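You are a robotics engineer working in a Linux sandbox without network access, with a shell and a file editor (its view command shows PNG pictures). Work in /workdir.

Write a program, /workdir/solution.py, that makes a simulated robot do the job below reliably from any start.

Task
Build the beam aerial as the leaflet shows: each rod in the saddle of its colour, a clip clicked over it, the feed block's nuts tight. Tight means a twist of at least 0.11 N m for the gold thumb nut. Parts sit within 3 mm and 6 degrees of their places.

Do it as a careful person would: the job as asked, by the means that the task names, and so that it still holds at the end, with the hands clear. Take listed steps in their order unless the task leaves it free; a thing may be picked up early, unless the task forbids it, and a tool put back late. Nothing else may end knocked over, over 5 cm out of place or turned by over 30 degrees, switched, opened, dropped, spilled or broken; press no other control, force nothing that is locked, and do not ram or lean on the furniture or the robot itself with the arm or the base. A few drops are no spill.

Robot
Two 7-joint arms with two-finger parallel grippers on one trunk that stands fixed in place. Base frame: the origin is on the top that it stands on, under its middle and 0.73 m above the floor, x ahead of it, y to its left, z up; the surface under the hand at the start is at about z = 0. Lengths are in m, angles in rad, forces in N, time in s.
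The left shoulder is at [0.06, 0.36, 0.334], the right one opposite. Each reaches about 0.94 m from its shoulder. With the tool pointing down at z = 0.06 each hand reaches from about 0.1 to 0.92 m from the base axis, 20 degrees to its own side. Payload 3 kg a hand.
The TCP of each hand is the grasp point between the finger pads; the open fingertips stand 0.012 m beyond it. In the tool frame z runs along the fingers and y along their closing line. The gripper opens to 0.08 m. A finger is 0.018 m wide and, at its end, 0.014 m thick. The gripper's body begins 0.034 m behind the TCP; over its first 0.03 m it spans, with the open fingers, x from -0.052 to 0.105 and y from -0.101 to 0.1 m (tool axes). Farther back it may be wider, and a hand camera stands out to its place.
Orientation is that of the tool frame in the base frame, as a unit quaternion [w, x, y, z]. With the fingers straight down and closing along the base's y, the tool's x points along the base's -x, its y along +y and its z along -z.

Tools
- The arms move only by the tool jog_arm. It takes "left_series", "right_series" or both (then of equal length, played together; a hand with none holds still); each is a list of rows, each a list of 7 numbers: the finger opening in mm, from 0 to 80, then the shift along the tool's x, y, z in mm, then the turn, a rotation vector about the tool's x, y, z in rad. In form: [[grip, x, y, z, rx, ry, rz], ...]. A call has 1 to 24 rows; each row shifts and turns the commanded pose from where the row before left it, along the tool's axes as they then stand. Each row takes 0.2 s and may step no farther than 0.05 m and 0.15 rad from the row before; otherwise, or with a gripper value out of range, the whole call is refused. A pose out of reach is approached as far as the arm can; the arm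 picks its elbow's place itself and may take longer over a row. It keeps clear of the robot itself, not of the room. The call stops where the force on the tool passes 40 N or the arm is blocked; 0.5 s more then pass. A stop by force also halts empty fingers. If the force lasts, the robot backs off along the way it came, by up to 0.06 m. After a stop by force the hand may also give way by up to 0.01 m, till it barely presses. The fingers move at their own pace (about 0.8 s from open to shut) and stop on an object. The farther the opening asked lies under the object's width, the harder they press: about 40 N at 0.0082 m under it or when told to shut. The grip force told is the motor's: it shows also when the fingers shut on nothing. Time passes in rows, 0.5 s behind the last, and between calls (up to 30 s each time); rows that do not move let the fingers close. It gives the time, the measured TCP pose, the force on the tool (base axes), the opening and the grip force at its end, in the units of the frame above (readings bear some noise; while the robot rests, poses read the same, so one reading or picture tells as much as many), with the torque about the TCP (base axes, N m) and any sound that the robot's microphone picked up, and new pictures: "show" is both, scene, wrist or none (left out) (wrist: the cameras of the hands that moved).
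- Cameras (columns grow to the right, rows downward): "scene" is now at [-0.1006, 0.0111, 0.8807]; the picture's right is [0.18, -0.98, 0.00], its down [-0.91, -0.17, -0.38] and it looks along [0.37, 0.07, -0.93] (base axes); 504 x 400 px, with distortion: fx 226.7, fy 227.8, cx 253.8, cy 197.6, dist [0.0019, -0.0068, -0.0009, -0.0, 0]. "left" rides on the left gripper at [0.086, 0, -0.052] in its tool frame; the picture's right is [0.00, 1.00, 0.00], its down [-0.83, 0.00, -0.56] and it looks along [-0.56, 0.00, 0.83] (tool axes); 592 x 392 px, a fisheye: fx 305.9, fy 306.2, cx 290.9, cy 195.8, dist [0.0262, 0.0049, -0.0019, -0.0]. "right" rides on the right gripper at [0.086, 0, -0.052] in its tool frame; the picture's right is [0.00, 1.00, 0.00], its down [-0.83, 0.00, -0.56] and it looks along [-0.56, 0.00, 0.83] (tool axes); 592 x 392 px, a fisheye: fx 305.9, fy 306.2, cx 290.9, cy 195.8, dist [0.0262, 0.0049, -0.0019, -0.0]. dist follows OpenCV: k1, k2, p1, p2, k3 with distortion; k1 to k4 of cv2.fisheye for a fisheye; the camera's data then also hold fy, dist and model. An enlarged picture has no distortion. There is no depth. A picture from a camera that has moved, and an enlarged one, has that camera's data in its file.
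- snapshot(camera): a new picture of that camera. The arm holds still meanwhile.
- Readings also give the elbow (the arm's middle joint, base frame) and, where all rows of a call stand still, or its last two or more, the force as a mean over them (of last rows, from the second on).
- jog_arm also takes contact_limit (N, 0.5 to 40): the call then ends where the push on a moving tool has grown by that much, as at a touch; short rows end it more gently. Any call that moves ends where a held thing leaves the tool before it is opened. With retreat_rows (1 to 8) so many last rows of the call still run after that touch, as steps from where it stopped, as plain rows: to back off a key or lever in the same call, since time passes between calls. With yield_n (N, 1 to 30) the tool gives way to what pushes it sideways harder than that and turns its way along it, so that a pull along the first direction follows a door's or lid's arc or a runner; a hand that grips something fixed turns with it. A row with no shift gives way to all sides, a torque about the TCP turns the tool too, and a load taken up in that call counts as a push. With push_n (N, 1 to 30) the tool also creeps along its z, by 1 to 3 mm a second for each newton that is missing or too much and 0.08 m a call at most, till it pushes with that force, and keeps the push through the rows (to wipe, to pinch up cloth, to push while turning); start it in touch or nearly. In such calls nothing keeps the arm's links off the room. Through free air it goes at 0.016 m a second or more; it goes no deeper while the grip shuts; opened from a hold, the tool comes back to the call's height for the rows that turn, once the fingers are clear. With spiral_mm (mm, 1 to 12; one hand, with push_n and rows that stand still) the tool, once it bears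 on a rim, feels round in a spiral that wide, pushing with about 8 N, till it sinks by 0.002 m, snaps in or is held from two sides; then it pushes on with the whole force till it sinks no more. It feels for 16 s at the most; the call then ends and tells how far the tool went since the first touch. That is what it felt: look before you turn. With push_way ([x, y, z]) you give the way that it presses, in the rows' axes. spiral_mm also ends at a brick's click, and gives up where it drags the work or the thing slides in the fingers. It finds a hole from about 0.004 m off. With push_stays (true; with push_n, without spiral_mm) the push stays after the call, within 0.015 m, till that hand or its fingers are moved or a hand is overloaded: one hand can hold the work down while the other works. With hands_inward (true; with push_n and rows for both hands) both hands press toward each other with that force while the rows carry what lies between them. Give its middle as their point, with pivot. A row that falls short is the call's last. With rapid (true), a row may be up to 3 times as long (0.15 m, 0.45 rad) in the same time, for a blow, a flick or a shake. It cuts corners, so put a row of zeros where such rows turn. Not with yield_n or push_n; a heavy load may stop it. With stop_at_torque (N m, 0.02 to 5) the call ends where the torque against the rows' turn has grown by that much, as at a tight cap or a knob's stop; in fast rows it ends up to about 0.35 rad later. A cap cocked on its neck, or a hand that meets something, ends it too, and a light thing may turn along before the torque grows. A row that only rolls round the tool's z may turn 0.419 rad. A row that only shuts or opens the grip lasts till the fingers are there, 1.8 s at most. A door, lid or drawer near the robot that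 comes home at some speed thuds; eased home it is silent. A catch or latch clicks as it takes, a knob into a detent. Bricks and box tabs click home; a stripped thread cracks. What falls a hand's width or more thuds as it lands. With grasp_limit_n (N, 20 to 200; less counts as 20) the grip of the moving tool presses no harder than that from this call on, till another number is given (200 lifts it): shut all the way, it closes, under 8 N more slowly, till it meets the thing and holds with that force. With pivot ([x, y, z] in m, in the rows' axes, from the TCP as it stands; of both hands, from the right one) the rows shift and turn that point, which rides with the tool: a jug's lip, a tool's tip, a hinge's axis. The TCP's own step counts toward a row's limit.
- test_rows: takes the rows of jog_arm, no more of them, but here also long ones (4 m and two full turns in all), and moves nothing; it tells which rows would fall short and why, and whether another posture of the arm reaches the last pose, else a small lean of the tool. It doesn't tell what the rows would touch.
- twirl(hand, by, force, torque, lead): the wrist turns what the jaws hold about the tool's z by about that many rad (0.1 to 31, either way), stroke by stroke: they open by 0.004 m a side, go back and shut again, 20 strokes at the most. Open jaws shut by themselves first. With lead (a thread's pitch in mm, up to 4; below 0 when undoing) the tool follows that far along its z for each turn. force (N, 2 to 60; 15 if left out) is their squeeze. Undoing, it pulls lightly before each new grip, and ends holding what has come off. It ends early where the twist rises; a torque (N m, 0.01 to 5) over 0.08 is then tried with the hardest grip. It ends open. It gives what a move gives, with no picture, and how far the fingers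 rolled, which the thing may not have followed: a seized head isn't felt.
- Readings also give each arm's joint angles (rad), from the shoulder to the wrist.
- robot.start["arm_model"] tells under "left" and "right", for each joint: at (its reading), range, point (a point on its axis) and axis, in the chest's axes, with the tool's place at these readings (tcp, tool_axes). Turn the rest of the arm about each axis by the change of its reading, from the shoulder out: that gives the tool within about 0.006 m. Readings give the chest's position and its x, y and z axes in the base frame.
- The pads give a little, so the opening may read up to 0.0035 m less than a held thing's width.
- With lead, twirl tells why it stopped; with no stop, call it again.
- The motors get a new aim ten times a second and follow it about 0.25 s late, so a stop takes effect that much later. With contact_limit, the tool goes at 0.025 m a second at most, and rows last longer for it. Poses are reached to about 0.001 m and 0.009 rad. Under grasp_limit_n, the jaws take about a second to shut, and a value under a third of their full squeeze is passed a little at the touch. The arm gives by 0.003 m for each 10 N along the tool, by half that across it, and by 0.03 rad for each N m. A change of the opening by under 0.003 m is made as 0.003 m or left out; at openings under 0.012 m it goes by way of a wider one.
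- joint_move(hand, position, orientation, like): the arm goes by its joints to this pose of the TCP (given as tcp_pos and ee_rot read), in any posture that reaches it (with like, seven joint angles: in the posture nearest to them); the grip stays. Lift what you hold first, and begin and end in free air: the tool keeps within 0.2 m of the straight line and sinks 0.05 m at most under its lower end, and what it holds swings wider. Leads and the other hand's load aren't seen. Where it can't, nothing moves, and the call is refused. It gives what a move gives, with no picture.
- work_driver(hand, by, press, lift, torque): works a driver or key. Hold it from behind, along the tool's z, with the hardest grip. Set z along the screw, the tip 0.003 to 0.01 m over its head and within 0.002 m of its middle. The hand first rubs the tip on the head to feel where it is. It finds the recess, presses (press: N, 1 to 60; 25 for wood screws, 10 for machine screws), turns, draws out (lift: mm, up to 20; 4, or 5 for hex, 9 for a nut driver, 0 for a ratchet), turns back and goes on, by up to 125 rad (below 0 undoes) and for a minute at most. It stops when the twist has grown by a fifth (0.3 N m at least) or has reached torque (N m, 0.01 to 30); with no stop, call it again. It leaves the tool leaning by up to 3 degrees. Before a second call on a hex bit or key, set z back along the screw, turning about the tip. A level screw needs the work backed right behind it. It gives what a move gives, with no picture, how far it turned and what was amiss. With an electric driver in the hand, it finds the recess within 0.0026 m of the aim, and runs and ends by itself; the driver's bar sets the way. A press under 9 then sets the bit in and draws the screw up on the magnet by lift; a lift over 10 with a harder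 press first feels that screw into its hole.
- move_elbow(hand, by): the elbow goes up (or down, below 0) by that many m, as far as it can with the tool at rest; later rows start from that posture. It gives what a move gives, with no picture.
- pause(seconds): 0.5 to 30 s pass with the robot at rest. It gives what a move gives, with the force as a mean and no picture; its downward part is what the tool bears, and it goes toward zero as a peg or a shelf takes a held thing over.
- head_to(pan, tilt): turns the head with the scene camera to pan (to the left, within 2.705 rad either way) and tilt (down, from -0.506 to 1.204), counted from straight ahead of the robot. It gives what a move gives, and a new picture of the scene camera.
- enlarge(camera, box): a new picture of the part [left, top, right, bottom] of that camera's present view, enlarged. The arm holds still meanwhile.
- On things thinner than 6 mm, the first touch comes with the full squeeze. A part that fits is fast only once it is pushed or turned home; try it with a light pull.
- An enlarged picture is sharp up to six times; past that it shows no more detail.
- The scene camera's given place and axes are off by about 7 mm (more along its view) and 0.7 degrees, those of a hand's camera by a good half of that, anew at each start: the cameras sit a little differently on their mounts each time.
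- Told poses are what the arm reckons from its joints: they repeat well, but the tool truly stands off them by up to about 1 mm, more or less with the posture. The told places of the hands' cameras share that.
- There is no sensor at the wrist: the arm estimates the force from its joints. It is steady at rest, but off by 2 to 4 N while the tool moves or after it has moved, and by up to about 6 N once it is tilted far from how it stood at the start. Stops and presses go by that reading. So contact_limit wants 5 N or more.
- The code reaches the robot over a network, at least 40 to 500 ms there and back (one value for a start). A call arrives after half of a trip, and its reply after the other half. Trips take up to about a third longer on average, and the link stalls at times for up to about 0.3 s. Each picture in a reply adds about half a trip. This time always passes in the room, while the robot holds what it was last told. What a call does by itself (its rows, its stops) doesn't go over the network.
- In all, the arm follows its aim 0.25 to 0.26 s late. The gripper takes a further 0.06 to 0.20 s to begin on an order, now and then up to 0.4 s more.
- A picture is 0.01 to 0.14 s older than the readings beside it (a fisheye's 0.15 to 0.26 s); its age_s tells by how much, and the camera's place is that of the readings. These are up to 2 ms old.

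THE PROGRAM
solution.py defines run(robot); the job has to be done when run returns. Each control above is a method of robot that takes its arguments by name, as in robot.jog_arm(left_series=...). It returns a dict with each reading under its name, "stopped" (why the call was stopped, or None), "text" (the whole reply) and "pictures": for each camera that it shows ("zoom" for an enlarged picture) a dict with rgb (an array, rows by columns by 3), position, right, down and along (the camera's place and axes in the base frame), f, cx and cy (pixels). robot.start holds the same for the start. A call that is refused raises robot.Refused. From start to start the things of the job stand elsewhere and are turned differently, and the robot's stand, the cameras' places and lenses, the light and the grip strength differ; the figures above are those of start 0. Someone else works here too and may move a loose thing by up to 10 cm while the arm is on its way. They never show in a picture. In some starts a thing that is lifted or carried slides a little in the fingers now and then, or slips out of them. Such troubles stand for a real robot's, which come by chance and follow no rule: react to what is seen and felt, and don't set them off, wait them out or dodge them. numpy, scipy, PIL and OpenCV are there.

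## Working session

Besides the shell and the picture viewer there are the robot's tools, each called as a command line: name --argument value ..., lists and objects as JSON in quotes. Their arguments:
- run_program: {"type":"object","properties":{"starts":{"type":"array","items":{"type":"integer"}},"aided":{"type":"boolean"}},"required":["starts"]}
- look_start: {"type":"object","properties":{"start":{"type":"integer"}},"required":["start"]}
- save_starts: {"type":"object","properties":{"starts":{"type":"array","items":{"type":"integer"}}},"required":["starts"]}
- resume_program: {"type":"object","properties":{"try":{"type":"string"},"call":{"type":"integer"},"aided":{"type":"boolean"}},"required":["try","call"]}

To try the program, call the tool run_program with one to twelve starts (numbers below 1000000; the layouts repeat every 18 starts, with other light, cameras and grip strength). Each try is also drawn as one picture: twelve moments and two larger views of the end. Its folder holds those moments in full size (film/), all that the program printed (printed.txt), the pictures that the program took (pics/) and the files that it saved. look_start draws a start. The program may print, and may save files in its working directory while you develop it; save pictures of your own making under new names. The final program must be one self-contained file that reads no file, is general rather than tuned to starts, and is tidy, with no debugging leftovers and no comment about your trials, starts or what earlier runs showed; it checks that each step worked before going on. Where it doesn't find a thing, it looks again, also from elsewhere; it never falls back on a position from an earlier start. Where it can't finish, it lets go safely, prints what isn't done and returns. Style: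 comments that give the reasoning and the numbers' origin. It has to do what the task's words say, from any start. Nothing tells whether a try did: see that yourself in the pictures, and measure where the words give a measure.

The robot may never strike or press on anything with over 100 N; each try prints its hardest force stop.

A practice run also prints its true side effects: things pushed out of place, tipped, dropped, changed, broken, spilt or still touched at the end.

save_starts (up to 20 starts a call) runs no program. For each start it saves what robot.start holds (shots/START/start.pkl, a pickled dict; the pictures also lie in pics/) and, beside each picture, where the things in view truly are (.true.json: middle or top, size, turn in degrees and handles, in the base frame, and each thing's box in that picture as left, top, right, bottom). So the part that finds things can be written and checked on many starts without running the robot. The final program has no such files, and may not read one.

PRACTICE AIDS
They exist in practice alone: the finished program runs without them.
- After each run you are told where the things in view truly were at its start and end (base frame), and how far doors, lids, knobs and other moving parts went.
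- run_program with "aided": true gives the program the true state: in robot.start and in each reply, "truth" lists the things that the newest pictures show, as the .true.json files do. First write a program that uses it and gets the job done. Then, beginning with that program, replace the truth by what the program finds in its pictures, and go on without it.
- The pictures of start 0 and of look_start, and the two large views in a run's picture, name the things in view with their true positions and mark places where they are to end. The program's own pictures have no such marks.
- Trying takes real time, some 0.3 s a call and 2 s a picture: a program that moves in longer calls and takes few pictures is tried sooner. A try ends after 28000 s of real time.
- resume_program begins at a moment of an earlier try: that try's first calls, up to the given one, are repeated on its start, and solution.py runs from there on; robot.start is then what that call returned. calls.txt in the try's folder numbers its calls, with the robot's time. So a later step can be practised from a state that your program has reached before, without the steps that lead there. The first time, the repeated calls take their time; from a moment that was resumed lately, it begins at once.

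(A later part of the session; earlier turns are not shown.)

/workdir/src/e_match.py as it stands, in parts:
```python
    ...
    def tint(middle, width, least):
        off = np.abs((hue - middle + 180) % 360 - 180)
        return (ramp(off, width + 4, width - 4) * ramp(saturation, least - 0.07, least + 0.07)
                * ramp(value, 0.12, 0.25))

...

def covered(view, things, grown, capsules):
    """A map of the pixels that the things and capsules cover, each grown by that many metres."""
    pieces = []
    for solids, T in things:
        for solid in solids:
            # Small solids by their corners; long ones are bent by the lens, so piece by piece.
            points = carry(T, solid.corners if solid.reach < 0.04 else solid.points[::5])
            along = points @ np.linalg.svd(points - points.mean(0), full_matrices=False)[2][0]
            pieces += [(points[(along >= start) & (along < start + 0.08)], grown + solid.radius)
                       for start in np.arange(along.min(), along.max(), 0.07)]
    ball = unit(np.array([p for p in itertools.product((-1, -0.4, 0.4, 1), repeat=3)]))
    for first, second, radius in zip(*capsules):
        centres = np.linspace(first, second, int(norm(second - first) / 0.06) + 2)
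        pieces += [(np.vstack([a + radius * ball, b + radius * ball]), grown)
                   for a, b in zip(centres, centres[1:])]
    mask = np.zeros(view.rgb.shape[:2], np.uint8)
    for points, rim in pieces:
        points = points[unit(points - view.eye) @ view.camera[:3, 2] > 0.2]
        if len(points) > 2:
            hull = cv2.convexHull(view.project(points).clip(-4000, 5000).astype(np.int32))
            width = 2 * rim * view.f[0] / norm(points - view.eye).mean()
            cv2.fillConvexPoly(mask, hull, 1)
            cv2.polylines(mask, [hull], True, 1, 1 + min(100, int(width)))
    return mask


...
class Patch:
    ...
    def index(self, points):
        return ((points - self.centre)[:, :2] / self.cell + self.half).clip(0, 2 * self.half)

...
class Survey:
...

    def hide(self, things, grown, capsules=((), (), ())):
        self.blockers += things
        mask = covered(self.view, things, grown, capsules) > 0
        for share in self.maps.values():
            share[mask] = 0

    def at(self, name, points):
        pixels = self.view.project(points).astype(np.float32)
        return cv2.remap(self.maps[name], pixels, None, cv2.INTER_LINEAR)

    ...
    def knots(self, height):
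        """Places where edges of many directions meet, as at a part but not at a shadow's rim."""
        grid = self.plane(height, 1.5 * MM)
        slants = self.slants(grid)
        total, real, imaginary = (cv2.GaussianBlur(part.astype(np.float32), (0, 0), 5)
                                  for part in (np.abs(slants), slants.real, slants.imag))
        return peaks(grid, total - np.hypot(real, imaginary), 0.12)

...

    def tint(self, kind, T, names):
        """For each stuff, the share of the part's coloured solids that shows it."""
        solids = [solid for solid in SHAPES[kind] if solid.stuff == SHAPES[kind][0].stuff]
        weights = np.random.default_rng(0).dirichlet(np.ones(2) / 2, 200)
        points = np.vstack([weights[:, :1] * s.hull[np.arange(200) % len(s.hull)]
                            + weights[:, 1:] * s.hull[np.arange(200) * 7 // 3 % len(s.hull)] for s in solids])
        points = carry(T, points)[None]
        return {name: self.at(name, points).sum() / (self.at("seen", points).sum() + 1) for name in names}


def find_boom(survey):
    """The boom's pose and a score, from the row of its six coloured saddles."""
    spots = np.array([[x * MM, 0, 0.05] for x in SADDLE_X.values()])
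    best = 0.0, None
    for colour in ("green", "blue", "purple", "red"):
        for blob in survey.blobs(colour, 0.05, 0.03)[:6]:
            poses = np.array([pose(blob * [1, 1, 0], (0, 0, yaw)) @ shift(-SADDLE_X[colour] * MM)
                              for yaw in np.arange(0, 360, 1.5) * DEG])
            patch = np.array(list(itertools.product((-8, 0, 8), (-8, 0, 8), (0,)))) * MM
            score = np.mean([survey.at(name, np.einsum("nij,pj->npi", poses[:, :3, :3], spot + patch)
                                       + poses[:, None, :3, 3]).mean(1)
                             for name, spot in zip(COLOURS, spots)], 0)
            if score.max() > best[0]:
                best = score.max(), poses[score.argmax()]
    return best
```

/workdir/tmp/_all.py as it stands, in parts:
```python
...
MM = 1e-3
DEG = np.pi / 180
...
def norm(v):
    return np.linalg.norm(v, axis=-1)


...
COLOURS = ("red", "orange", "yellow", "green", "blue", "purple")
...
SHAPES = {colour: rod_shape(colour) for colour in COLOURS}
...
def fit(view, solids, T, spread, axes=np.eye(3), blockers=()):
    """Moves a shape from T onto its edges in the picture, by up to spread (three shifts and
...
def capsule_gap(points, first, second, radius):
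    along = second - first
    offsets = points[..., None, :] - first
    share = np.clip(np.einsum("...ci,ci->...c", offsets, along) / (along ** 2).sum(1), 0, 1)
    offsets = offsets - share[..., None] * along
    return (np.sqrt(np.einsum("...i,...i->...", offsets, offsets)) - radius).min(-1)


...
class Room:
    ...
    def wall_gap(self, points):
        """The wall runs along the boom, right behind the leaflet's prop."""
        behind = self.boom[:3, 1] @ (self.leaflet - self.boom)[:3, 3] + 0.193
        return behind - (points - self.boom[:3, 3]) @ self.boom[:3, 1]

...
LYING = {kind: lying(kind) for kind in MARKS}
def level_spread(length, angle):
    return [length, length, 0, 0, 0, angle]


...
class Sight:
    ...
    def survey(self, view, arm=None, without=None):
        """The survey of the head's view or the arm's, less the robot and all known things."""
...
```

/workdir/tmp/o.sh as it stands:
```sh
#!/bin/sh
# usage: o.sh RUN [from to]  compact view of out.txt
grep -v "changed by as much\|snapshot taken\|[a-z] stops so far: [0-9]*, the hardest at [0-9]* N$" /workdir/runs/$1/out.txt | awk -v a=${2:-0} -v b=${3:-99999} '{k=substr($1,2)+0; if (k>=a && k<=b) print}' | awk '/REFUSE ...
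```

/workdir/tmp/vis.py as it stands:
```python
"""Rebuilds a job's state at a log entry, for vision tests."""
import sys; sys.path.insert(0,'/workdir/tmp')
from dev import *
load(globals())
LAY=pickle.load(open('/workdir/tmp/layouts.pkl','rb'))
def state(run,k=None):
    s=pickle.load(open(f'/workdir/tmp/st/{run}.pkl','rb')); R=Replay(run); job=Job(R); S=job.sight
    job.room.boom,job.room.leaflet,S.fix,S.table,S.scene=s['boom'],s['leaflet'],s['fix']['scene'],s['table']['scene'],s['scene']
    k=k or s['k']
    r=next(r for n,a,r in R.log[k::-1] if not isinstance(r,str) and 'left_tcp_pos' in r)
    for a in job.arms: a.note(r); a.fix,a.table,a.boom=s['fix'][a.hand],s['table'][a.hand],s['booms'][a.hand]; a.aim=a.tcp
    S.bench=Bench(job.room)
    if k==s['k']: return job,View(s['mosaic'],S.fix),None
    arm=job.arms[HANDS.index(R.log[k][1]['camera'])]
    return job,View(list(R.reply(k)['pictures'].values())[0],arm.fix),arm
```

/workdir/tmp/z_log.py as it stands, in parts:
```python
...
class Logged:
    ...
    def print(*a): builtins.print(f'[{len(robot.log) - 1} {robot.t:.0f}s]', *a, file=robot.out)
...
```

View /workdir/tmp/v.png

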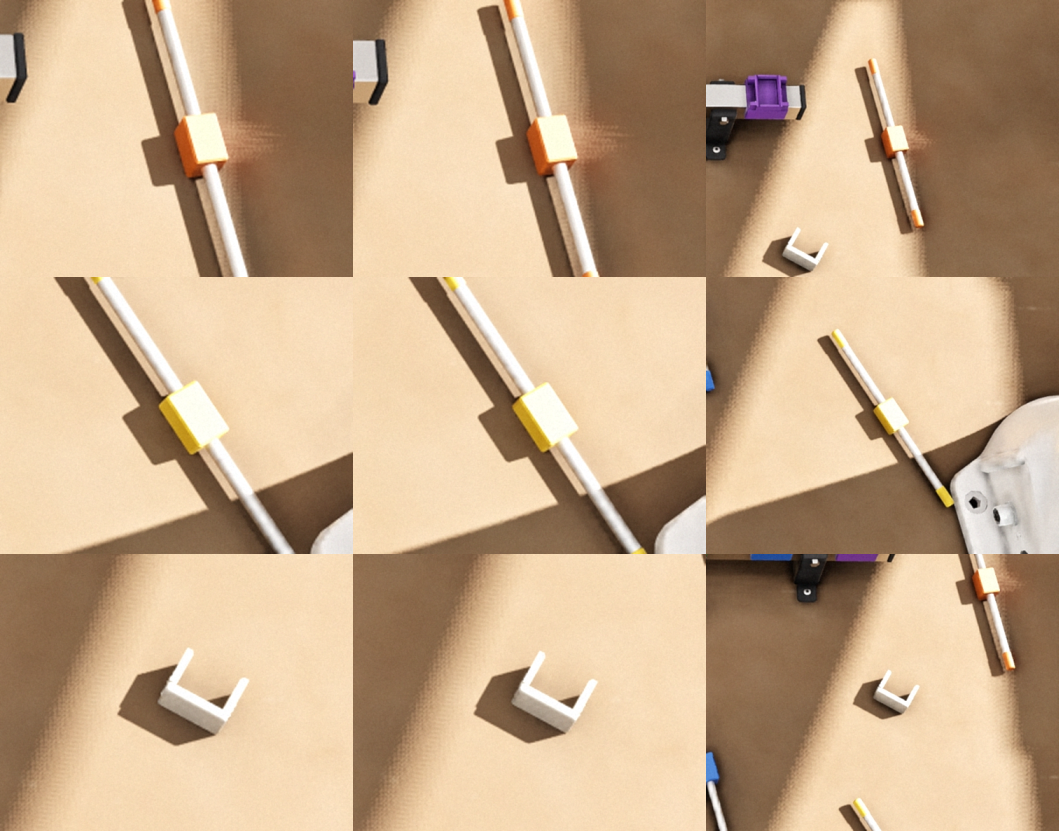

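```bash
cd /workdir; export OMP_NUM_THREADS=1 OPENBLAS_NUM_THREADS=1; python3 - <<'E'
import re
p='src/e_match.py'; s=open(p).read()
a=s.index('    def tint(self, kind, T, names):'); b=s.index('def find_boom')
s=s[:a]+'''    def shares(self, solids, T, names):
        """For each of the stuffs, the share of the solids' picture that shows it."""
        inside = covered(self.view, [(solids, T)], 0) > 0
        return [self.maps[name][inside].sum() / (self.maps["seen"][inside].sum() + 1) for name in names]


'''+s[b:]
s=s.replace('def covered(view, things, grown, capsules):','def covered(view, things, grown, capsules=((), (), ())):')
s=s.replace('''    def hide(self, things, grown, capsules=((), (), ())):
        self.blockers += things
        mask = covered(self.view, things, grown, capsules) > 0''','''    def hide(self, things, grown, *capsules):
        self.blockers += things
        mask = covered(self.view, things, grown, *capsules) > 0''')
open(p,'w').write(s)
E
cat > tmp/t22.py <<'E'
from vis import *
def ident(sv,way,kind,c,slack):
    best=(0,0,0,None)
    for poses in LYING[kind]:
        sc,T=way(SHAPES[kind],poses,c*[1,1,0],slack)
        if sc<0.3: continue
        angle={"clip":14,"nut":14*(abs(T[2,2])<0.5)}.get(kind,4)*DEG
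        for size in (1,0.4): T,sh=fit(sv.view,SHAPES[kind],T,level_spread(3.5*MM*size,angle*size),blockers=sv.blockers)
        if sc*sh>best[0]: best=(sc*sh,sc,sh,T)
    return best
for run in sys.argv[1:]:
    job,view,_=state(run); S=job.sight; sv=S.survey(view); parts=LAY[int(run.split('start')[1])%18]['parts']
    kn=[k for k in sv.knots(0.008) if job.room.wall_gap(k)>0 and capsule_gap(k,*job.room.trunk)>-0.01 and norm(k)<0.9 and k[0]>0]
    print(run,len(kn))
    for k in kn:
        d,kind0=min((norm((P[:3,3]-k)[:2]),kk) for kk,P in parts)
        ring=k+0.035*np.array([[(np.cos(a),np.sin(a),0) for a in np.arange(36)*10*DEG]])
        tb=sv.at('table',ring).sum()/(sv.at('seen',ring).sum()+1)
        out=[]
        for kind in ('block','yellow','nut','clip'):
            w,sc,sh,T=ident(sv,sv.trace,kind,k,0.02)
            if w>0.2:
                col=[s for s in SHAPES[kind] if s.stuff==SHAPES[kind][0].stuff]
                t=sv.shares(col,T,COLOURS if kind in COLOURS else [col[0].stuff])
                out.append(f"{kind} {w:.2f}({sc:.2f},{sh:.2f}) "+(f"{COLOURS[np.argmax(t)]} {np.sort(t)[::-1][:2].round(2)}" if kind in COLOURS else f"{t[0]:.2f}"))
        if out: print(f"{kind0 if d<0.025 else '--'} {k[:2].round(2)} tb {tb:.2f} |",' | '.join(out))
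E
cd tmp; (python3 t22.py 017_start0 > o1.txt 2>&1 &  python3 t22.py 017_start7 > o2.txt 2>&1; wait); cat o1.txt o2.txt
```

```text
017_start0 91
-- [ 0.7  -0.46] tb 0.54 | nut 0.38(0.49,0.78) 0.00 | clip 0.30(0.46,0.65) 0.08
-- [ 0.69 -0.47] tb 0.54 | nut 0.34(0.55,0.62) 0.00 | clip 0.29(0.44,0.66) 0.10
clip [ 0.35 -0.02] tb 0.97 | nut 0.25(0.47,0.54) 0.00 | clip 0.40(0.49,0.82) 0.84
nut [ 0.34 -0.07] tb 0.92 | nut 0.77(0.81,0.95) 0.82 | clip 0.24(0.43,0.56) 0.00
clip [ 0.26 -0.02] tb 0.97 | nut 0.29(0.51,0.57) 0.00 | clip 0.34(0.53,0.63) 0.51
nut [0.25 0.06] tb 0.97 | nut 0.74(0.84,0.88) 0.64 | clip 0.29(0.48,0.61) 0.00
clip [0.23 0.12] tb 0.97 | nut 0.23(0.40,0.56) 0.00 | clip 0.37(0.43,0.86) 0.85
-- [ 0.4  -0.63] tb 0.65 | nut 0.29(0.50,0.58) 0.01 | clip 0.21(0.37,0.58) 0.04
clip [0.46 0.32] tb 0.97 | nut 0.28(0.40,0.72) 0.00 | clip 0.32(0.45,0.71) 0.58
clip [ 0.36 -0.02] tb 0.96 | block 0.23(0.37,0.61) 0.07 | yellow 0.21(0.35,0.60) orange [0.01 0.  ] | nut 0.27(0.40,0.67) 0.00 | clip 0.41(0.50,0.82) 0.84
-- [ 0.39 -0.66] tb 0.37 | nut 0.23(0.40,0.57) 0.00
clip [ 0.5  -0.06] tb 0.97 | clip 0.57(0.63,0.92) 0.82
clip [ 0.27 -0.21] tb 0.71 | nut 0.26(0.51,0.52) 0.00 | clip 0.41(0.58,0.70) 0.73
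-- [ 0.1  -0.78] tb 0.45 | nut 0.30(0.54,0.56) 0.01 | clip 0.28(0.48,0.58) 0.01
clip [ 0.51 -0.05] tb 0.97 | clip 0.57(0.62,0.92) 0.82
-- [0.64 0.51] tb 0.59 | nut 0.20(0.37,0.55) 0.00
block [0.45 0.13] tb 0.74 | block 0.53(0.66,0.80) 0.72 | yellow 0.22(0.37,0.60) orange [0.09 0.  ] | nut 0.20(0.37,0.54) 0.00
-- [0.35 0.46] tb 0.88 | yellow 0.23(0.45,0.51) green [0.16 0.01] | clip 0.29(0.47,0.62) 0.11
-- [0.12 0.83] tb 0.03 | nut 0.21(0.46,0.45) 0.00 | clip 0.23(0.41,0.56) 0.00
-- [ 0.66 -0.48] tb 0.71 | nut 0.32(0.52,0.62) 0.00 | clip 0.28(0.41,0.68) 0.02
-- [ 0.13 -0.09] tb 0.92 | nut 0.26(0.58,0.44) 0.00
-- [0.46 0.11] tb 0.78 | block 0.27(0.35,0.76) 0.70
clip [ 0.26 -0.23] tb 0.62 | clip 0.45(0.64,0.70) 0.73
-- [0.11 0.79] tb 0.02 | nut 0.21(0.48,0.43) 0.00 | clip 0.24(0.41,0.60) 0.00
-- [0.1  0.76] tb 0.03 | nut 0.24(0.44,0.53) 0.00 | clip 0.22(0.39,0.56) 0.00
orange [ 0.36 -0.32] tb 0.77 | yellow 0.26(0.42,0.62) orange [0.14 0.  ]
-- [ 0.09 -0.25] tb 0.68 | yellow 0.22(0.39,0.56) orange [0.02 0.  ] | clip 0.21(0.41,0.52) 0.12
-- [0.69 0.56] tb 0.66 | nut 0.28(0.61,0.46) 0.00 | clip 0.28(0.46,0.61) 0.08
-- [ 0.71 -0.5 ] tb 0.66 | nut 0.32(0.56,0.58) 0.00 | clip 0.21(0.35,0.59) 0.20
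-- [0.67 0.55] tb 0.54 | nut 0.29(0.52,0.55) 0.08 | clip 0.28(0.45,0.61) 0.06
-- [ 0.28 -0.06] tb 0.92 | nut 0.24(0.51,0.48) 0.00
-- [ 0.08 -0.22] tb 0.73 | yellow 0.26(0.45,0.58) orange [0.01 0.  ]
clip [ 0.53 -0.05] tb 0.86 | block 0.23(0.34,0.67) 0.00 | clip 0.58(0.63,0.92) 0.82
green [0.41 0.51] tb 0.94 | yellow 0.57(0.63,0.91) green [0.78 0.04] | nut 0.45(0.63,0.71) 0.01 | clip 0.40(0.53,0.75) 0.11
-- [0.7 0.5] tb 0.53 | nut 0.26(0.53,0.49) 0.00 | clip 0.30(0.48,0.62) 0.07
block [0.43 0.1 ] tb 0.67 | block 0.50(0.62,0.81) 0.72 | yellow 0.25(0.41,0.60) orange [0.09 0.  ]
red [0.3  0.35] tb 0.92 | yellow 0.57(0.66,0.87) red [0.61 0.  ] | nut 0.20(0.35,0.58) 0.00
-- [ 0.17 -0.18] tb 0.78 | nut 0.21(0.34,0.63) 0.07
green [0.42 0.53] tb 0.93 | yellow 0.59(0.64,0.91) green [0.77 0.04] | nut 0.43(0.61,0.71) 0.00 | clip 0.33(0.45,0.73) 0.11
purple [0.34 0.18] tb 0.89 | yellow 0.45(0.55,0.83) purple [0.7 0. ]
-- [0.47 0.57] tb 0.95 | nut 0.38(0.57,0.67) 0.01
blue [ 0.21 -0.07] tb 0.92 | yellow 0.65(0.73,0.89) blue [0.67 0.  ] | nut 0.35(0.58,0.61) 0.00 | clip 0.22(0.47,0.48) 0.31
red [0.32 0.35] tb 0.92 | yellow 0.54(0.62,0.87) red [0.61 0.  ] | nut 0.25(0.42,0.59) 0.00
-- [0.29 0.33] tb 0.83 | yellow 0.33(0.45,0.74) red [0.52 0.01]
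blue [ 0.19 -0.08] tb 0.92 | yellow 0.61(0.68,0.89) blue [0.67 0.  ] | nut 0.36(0.57,0.63) 0.00 | clip 0.27(0.42,0.63) 0.15
-- [0.54 0.67] tb 0.71 | clip 0.24(0.41,0.57) 0.02
-- [ 0.48 -0.63] tb 0.92 | nut 0.33(0.54,0.61) 0.05 | clip 0.25(0.42,0.59) 0.00
-- [ 0.51 -0.63] tb 0.97 | nut 0.32(0.54,0.59) 0.05 | clip 0.23(0.41,0.56) 0.00
-- [0.47 0.67] tb 0.61 | nut 0.27(0.49,0.55) 0.00 | clip 0.24(0.41,0.59) 0.00
-- [0.44 0.67] tb 0.57 | nut 0.22(0.42,0.53) 0.13 | clip 0.23(0.40,0.58) 0.06
-- [ 0.55 -0.63] tb 0.97 | clip 0.22(0.39,0.58) 0.00
-- [0.36 0.18] tb 0.61 | yellow 0.21(0.37,0.57) purple [0.37 0.  ]
-- [ 0.59 -0.62] tb 0.97 | nut 0.29(0.57,0.51) 0.07
-- [0.5  0.67] tb 0.58 | nut 0.28(0.53,0.53) 0.00 | clip 0.35(0.54,0.65) 0.00
-- [0.29 0.37] tb 0.82 | yellow 0.38(0.51,0.73) red [0.42 0.01]
yellow [ 0.12 -0.21] tb 0.68 | yellow 0.26(0.44,0.59) orange [0.17 0.16]
-- [0.59 0.67] tb 0.60 | nut 0.25(0.50,0.50) 0.29 | clip 0.26(0.48,0.55) 0.00
-- [ 0.54 -0.18] tb 0.96 | nut 0.32(0.51,0.62) 0.00 | clip 0.21(0.39,0.53) 0.04
-- [0.51 0.72] tb 0.41 | yellow 0.27(0.46,0.58) orange [0.12 0.  ] | nut 0.34(0.53,0.66) 0.04 | clip 0.36(0.54,0.67) 0.00
-- [0.45 0.75] tb 0.39 | yellow 0.23(0.42,0.56) orange [0.27 0.  ] | nut 0.22(0.43,0.52) 0.21
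-- [0.35 0.22] tb 0.69 | yellow 0.23(0.40,0.58) purple [0.04 0.  ]
017_start7 58
clip [ 0.34 -0.01] tb 0.96 | nut 0.21(0.40,0.52) 0.00 | clip 0.23(0.41,0.57) 0.38
clip [ 0.18 -0.18] tb 0.97 | nut 0.32(0.44,0.72) 0.01 | clip 0.42(0.62,0.67) 0.49
clip [ 0.38 -0.27] tb 0.97 | clip 0.46(0.54,0.86) 0.81
clip [ 0.29 -0.26] tb 0.97 | nut 0.22(0.45,0.48) 0.00 | clip 0.52(0.62,0.84) 0.79
clip [ 0.42 -0.08] tb 0.97 | nut 0.28(0.43,0.65) 0.00 | clip 0.48(0.55,0.88) 0.72
clip [ 0.43 -0.07] tb 0.92 | nut 0.34(0.48,0.70) 0.00 | clip 0.53(0.60,0.88) 0.72
nut [ 0.57 -0.22] tb 0.97 | nut 0.67(0.75,0.89) 0.62 | clip 0.25(0.45,0.56) 0.00
clip [ 0.73 -0.2 ] tb 0.95 | nut 0.23(0.36,0.63) 0.00 | clip 0.41(0.48,0.84) 0.81
clip [ 0.35 -0.01] tb 0.97 | nut 0.21(0.39,0.52) 0.00 | clip 0.23(0.41,0.57) 0.38
nut [ 0.45 -0.03] tb 0.90 | nut 0.73(0.83,0.89) 0.60
block [ 0.26 -0.08] tb 0.65 | block 0.57(0.67,0.84) 0.76 | yellow 0.31(0.46,0.66) orange [0.19 0.  ] | nut 0.26(0.49,0.52) 0.34
block [ 0.27 -0.07] tb 0.61 | block 0.56(0.66,0.85) 0.76 | yellow 0.29(0.44,0.67) orange [0.19 0.  ]
clip [ 0.29 -0.28] tb 0.97 | nut 0.22(0.41,0.53) 0.00 | clip 0.44(0.53,0.84) 0.79
clip [ 0.76 -0.2 ] tb 0.97 | nut 0.27(0.42,0.65) 0.00 | clip 0.46(0.55,0.84) 0.81
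block [ 0.29 -0.09] tb 0.52 | block 0.55(0.66,0.84) 0.76 | yellow 0.31(0.46,0.66) orange [0.19 0.  ] | nut 0.22(0.50,0.44) 0.30
block [ 0.26 -0.11] tb 0.75 | block 0.56(0.66,0.85) 0.76 | yellow 0.29(0.44,0.66) orange [0.19 0.  ]
block [ 0.28 -0.11] tb 0.66 | block 0.57(0.67,0.85) 0.76 | yellow 0.31(0.47,0.66) orange [0.19 0.  ] | nut 0.31(0.52,0.59) 0.31
-- [0.07 0.19] tb 0.95 | nut 0.31(0.60,0.51) 0.05
-- [ 0.21 -0.03] tb 0.89 | nut 0.25(0.53,0.47) 0.36
-- [0.15 0.11] tb 0.96 | nut 0.36(0.57,0.63) 0.00
-- [ 0.16 -0.29] tb 0.96 | nut 0.31(0.58,0.54) 0.00 | clip 0.21(0.44,0.46) 0.21
-- [ 0.29 -0.07] tb 0.55 | block 0.61(0.72,0.85) 0.76 | yellow 0.27(0.42,0.63) orange [0.22 0.  ] | nut 0.37(0.54,0.67) 0.02
orange [ 0.43 -0.47] tb 0.91 | yellow 0.50(0.59,0.85) orange [0.62 0.  ]
-- [0.27 0.43] tb 0.54 | nut 0.37(0.59,0.62) 0.12
-- [0.2 0. ] tb 0.94 | nut 0.25(0.55,0.46) 0.00
yellow [ 0.65 -0.36] tb 0.93 | yellow 0.72(0.80,0.91) yellow [0.69 0.09] | nut 0.38(0.54,0.69) 0.96 | clip 0.36(0.51,0.71) 0.09
-- [0.18 0.3 ] tb 0.96 | nut 0.41(0.60,0.68) 0.01
red [0.22 0.18] tb 0.96 | yellow 0.50(0.57,0.88) red [0.65 0.01] | nut 0.36(0.57,0.63) 0.01 | clip 0.29(0.49,0.59) 0.12
-- [0.28 0.23] tb 0.97 | nut 0.34(0.57,0.60) 0.00
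green [0.14 0.25] tb 0.95 | yellow 0.59(0.65,0.91) green [0.86 0.03] | nut 0.40(0.60,0.66) 0.00 | clip 0.41(0.61,0.68) 0.14
-- [ 0.27 -0.39] tb 0.95 | nut 0.39(0.58,0.67) 0.00
blue [ 0.21 -0.34] tb 0.93 | yellow 0.60(0.67,0.90) blue [0.59 0.  ] | nut 0.36(0.58,0.62) 0.00 | clip 0.41(0.58,0.71) 0.18
-- [ 0.34 -0.14] tb 0.93 | nut 0.20(0.49,0.41) 0.25
yellow [ 0.63 -0.34] tb 0.95 | yellow 0.68(0.76,0.90) yellow [0.7  0.09] | nut 0.41(0.60,0.69) 0.07 | clip 0.37(0.51,0.71) 0.09
green [0.12 0.24] tb 0.92 | yellow 0.56(0.62,0.91) green [0.86 0.03] | nut 0.27(0.60,0.45) 0.03 | clip 0.38(0.56,0.67) 0.14
red [0.21 0.16] tb 0.94 | yellow 0.47(0.54,0.88) red [0.65 0.01] | nut 0.35(0.56,0.62) 0.00 | clip 0.32(0.47,0.67) 0.05
blue [ 0.23 -0.35] tb 0.94 | yellow 0.64(0.71,0.90) blue [0.6 0. ] | nut 0.30(0.44,0.68) 0.00 | clip 0.41(0.56,0.73) 0.18
purple [ 0.12 -0.03] tb 0.91 | yellow 0.45(0.58,0.79) purple [0.66 0.01] | nut 0.32(0.55,0.59) 0.01 | clip 0.24(0.44,0.53) 0.01
purple [ 0.14 -0.02] tb 0.90 | yellow 0.46(0.59,0.79) purple [0.66 0.01] | nut 0.34(0.55,0.61) 0.00 | clip 0.24(0.45,0.53) 0.01
-- [ 0.71 -0.38] tb 0.96 | nut 0.23(0.50,0.46) 0.24
-- [0.4 0.2] tb 0.85 | yellow 0.21(0.40,0.52) orange [0. 0.] | clip 0.20(0.42,0.48) 0.31
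-- [0.35 0.18] tb 0.93 | nut 0.26(0.49,0.52) 0.00
```

```bash
cd /workdir; for r in 017_start0 017_start1 017_start2 017_start7; do echo "== $r"; grep -n "left the tool\|thud\|slipped" runs/$r/out.txt | cut -c1-220 | head -12; grep -c "grasp " runs/$r/out.txt; tmp/o.sh $r | grep " grip " | awk '{print}' | python3 -c "
import sys,re
for l in sys.stdin:
    m=re.findall(r'\[([^\]]*)\]',l); v=[float(x) for x in m[1].split()]; r=[float(x) for x in m[2].split()]
    if max(map(abs,v))>1.3 or max(map(abs,r))>2: print(l.strip()[:150])
"; done
```

```text
== 017_start0
53:[120 330s]    . joint_move stopped (left hand): the held thing left the tool; the commanded pose is now the measured one
54:[120 330s] feed block: the part slipped out of the fingers
25
[149 395s] grip 0.85 [-2.077 -1.310 -0.672 ] [-0.314 -0.406 -0.145] | slid 0.86 [-2.146 -1.337 -0.704] [-0.161 -0.339 -0.118]
[253 898s] grip 0.78 [-0.576 0.935 0.090] [0.074 2.047 0.271] | slid 0.68 [-6.988 0.842 6.062 ] [-0.086 -0.249 0.154]
[471 1473s] grip 0.72 [-0.568 -1.604 -0.786] [0.018 1.316 0.004] | slid 0.75 [-0.325 -1.607 -1.520] [0.062 0.101 0.008]
[486 1495s] grip 0.74 [-0.543 -1.407 -1.194] [ 0.039 1.157 -0.266] | slid 0.75 [-0.725 -1.412 -2.03 ] [ 0.116 -0.168 -0.255]
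[565 1636s] grip 0.84 [ 1.743 -1.324 -0.340] [-0.176 0.328 -0.117] | slid 0.83 [ 1.945 -1.341 -0.438] [-0.224 0.475 -0.110]
== 017_start1
125:[245 450s]    . joint_move stopped (left hand): the held thing left the tool; the commanded pose is now the measured one
126:[245 450s] feed block: the part slipped out of the fingers
31
[559 1309s] grip 0.89 [-0.563 0.048 -0.076] [ 0.102 2.014 -0.180] | slid 0.9 [-0.533 0.047 -0.074] [ 0.111 2.242 -0.179]
== 017_start2
456:[408 835s]    . joint_move heard: thud | stops so far: 1, the hardest at 40 N | stopped (right hand): the held thing left the tool; the commanded pose is now the measured one
457:[408 835s] clip on the green rod: the part slipped out of the fingers
30
[331 686s] grip 0.89 [-1.648 -1.211 -0.148] [-0.210 1.060 0.029] | slid 0.9 [-1.859 -1.194 -0.038] [-0.091 1.705 -0.094]
[604 1316s] grip 0.86 [-1.806 -0.172 1.656] [ 0.013 -3.601 0.121] | slid 0.87 [-2.161 -0.169 2.020] [ 0.023 -4.095 0.119 ]
== 017_start7
70:[125 377s]    . jog_arm stopped in row 6 (left hand): the held thing left the tool; the commanded pose is now the measured one
71:[125 377s] red rod: the part slipped out of the fingers
112:[182 487s]    . jog_arm stopped in row 3 (right hand): the held thing left the tool; the commanded pose is now the measured one
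113:[182 487s] yellow rod: the part slipped out of the fingers
30
```

```bash
cd /workdir; tmp/o.sh 017_start0 108 121 | cut -c1-150; echo; tmp/o.sh 017_start1 236 246| cut -c1-150; echo; tmp/o.sh 017_start2 398 409| cut -c1-150; echo; tmp/o.sh 017_start7 112 126| cut -c1-150; echo;  tmp/o.sh 017_start7 170 183| cut -c1-150
```

```text
[109 300s] examine clip left 0.53 (([-1.736 , 0.278, 0. ]), ([0., 1., 0.]))
[109 300s] MOVE clip left [0.430 0.406 0.007] 1.89 [ 0.354 -0.020 0.007] [ 0.468 0.028 -0.882]
[111 305s] examine clip left 0.52 (([-0.314, -0.752, 0. ]), ([0., 1., 0.]))
[111 305s] MOVE clip left [0.430 0.406 0.007] 1.76 [ 0.353 -0.020 0.007] [ 0.468 0.027 -0.882]
[115 314s] grasp clip 0.019 0.020 [-0.243 0.359 -0.055]
[120 330s] . joint_move stopped (left hand): the held thing left the tool; 
[120 330s] feed block: the part slipped out of the fingers
[120 330s] MOVE block left [0.430 0.406 0.007 ] 0.26 [0.436 0.116 0.007 ] [-0. 0. -1.]

[236 429s] examine clip left 0.53 (([ 1.504, -0.092, 0. ]), ([0., 1., 0.]))
[236 429s] MOVE clip left [0.410 0.347 0.008 ] 1.1 [0.369 0.162 0.008 ] [-0.336 0.010 -0.941]
[238 432s] examine clip left 0.58 (([-0.510, -0.068, 0. ]), ([0., 1., 0.]))
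[238 432s] MOVE clip left [0.530 0.287 0.008 ] 1.13 [0.369 0.162 0.008 ] [-0.555 0.130 -0.821 ]
[242 443s] grasp clip 0.018 0.020 [0.591 0.080 0.706]
[245 450s] . joint_move stopped (left hand): the held thing left the tool; 
[245 450s] feed block: the part slipped out of the fingers
[245 450s] MOVE block left seat 0.34 [0.469 0.132 0.007 ] [ 0. -0. -1.]

[399 818s] boom 0.7 [0.551 0.285 0.360] 0.036
[399 818s] in place clip [0.75, 0.82] [0.074 0.299 0.550] 0.7
[399 818s] BUILT clip on the yellow rod
[399 818s] MOVE clip right [ 0.520 -0.473 0.010] 0.46 [ 0.520 -0.503 0.008 ] [ 0.260 0.720 -0.642]
[402 823s] examine clip right 0.73 (([1.745 , 0.256, 0. ]), ([0., 1., 0.]))
[402 823s] MOVE clip right [ 0.520 -0.473 0.010] 0.03 [ 0.522 -0.503 0.008 ] [ 0.256 0.721 -0.642]
[406 830s] grasp clip 0.026 0.027 [-0.041 -0.039 0.5 ]
[408 835s] . joint_move heard: thud | stops so far: 1, the hardest at 40 N | stopped (right hand): the held thing left the tool; 
[408 835s] clip on the green rod: the part slipped out of the fingers
[408 835s] MOVE clip right [ 0.490 -0.443 0.010] 0.32 [0.580 0.276 0.008 ] [ 0.416 0.277 -0.866 ]

[114 353s] grasp clip 0.0 0.027 [ 0.025 -0.628 0.573]
[116 356s] feed block: the jaws didn't shut on the part as they should
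[116 356s] MOVE block left [ 0.114 -0.127 0.007 ] 0.63 [ 0.274 -0.088 0.007 ] [ 0. 0. -1.]
[119 365s] examine block left 0.65 (([-0.371, 0.152, -0. ]), ([0., 0., 1.]))
[119 365s] MOVE block left [ 0.114 -0.127 0.007 ] -0.25 [ 0.274 -0.088 0.007 ] [ 0. 0. -1.]
[123 373s] grasp block 0.027 0.028 [ 0.004 0.269 -0.4 ]
[125 377s] . jog_arm stopped in row 6 (left hand): the held thing left the tool; 
[125 377s] red rod: the part slipped out of the fingers
[125 377s] MOVE clip left [ 0.136 -0.149 0.008 ] 0.51 [ 0.390 -0.262 0.008 ] [ 0.118 0.073 -0.990]

[170 470s] lowered orange 0.5 [ 0.060 -0.083]
[173 473s] boom 0.64 [-0.235 -0.238 -0.008] 0.022
[173 473s] in place orange [0.77, 0.76] [-0.311 0.621 0.228] 1.1
[173 473s] BUILT orange rod
[173 473s] MOVE yellow right seat 0.14 [ 0.639 -0.348 0.006] [ 0. -0. -1.]
[176 477s] examine yellow right 0.57 (([-1.767, 2.043 , 0. ]), ([0., 0., 1.]))
[176 477s] MOVE yellow right seat -0.23 [ 0.637 -0.346 0.006] [ 0. -0. -1.]
[180 483s] grasp yellow 0.012 0.014 [-0.224 0.299 -0.1 ]
[182 487s] . jog_arm stopped in row 3 (right hand): the held thing left the tool; 
[182 487s] yellow rod: the part slipped out of the fingers
```

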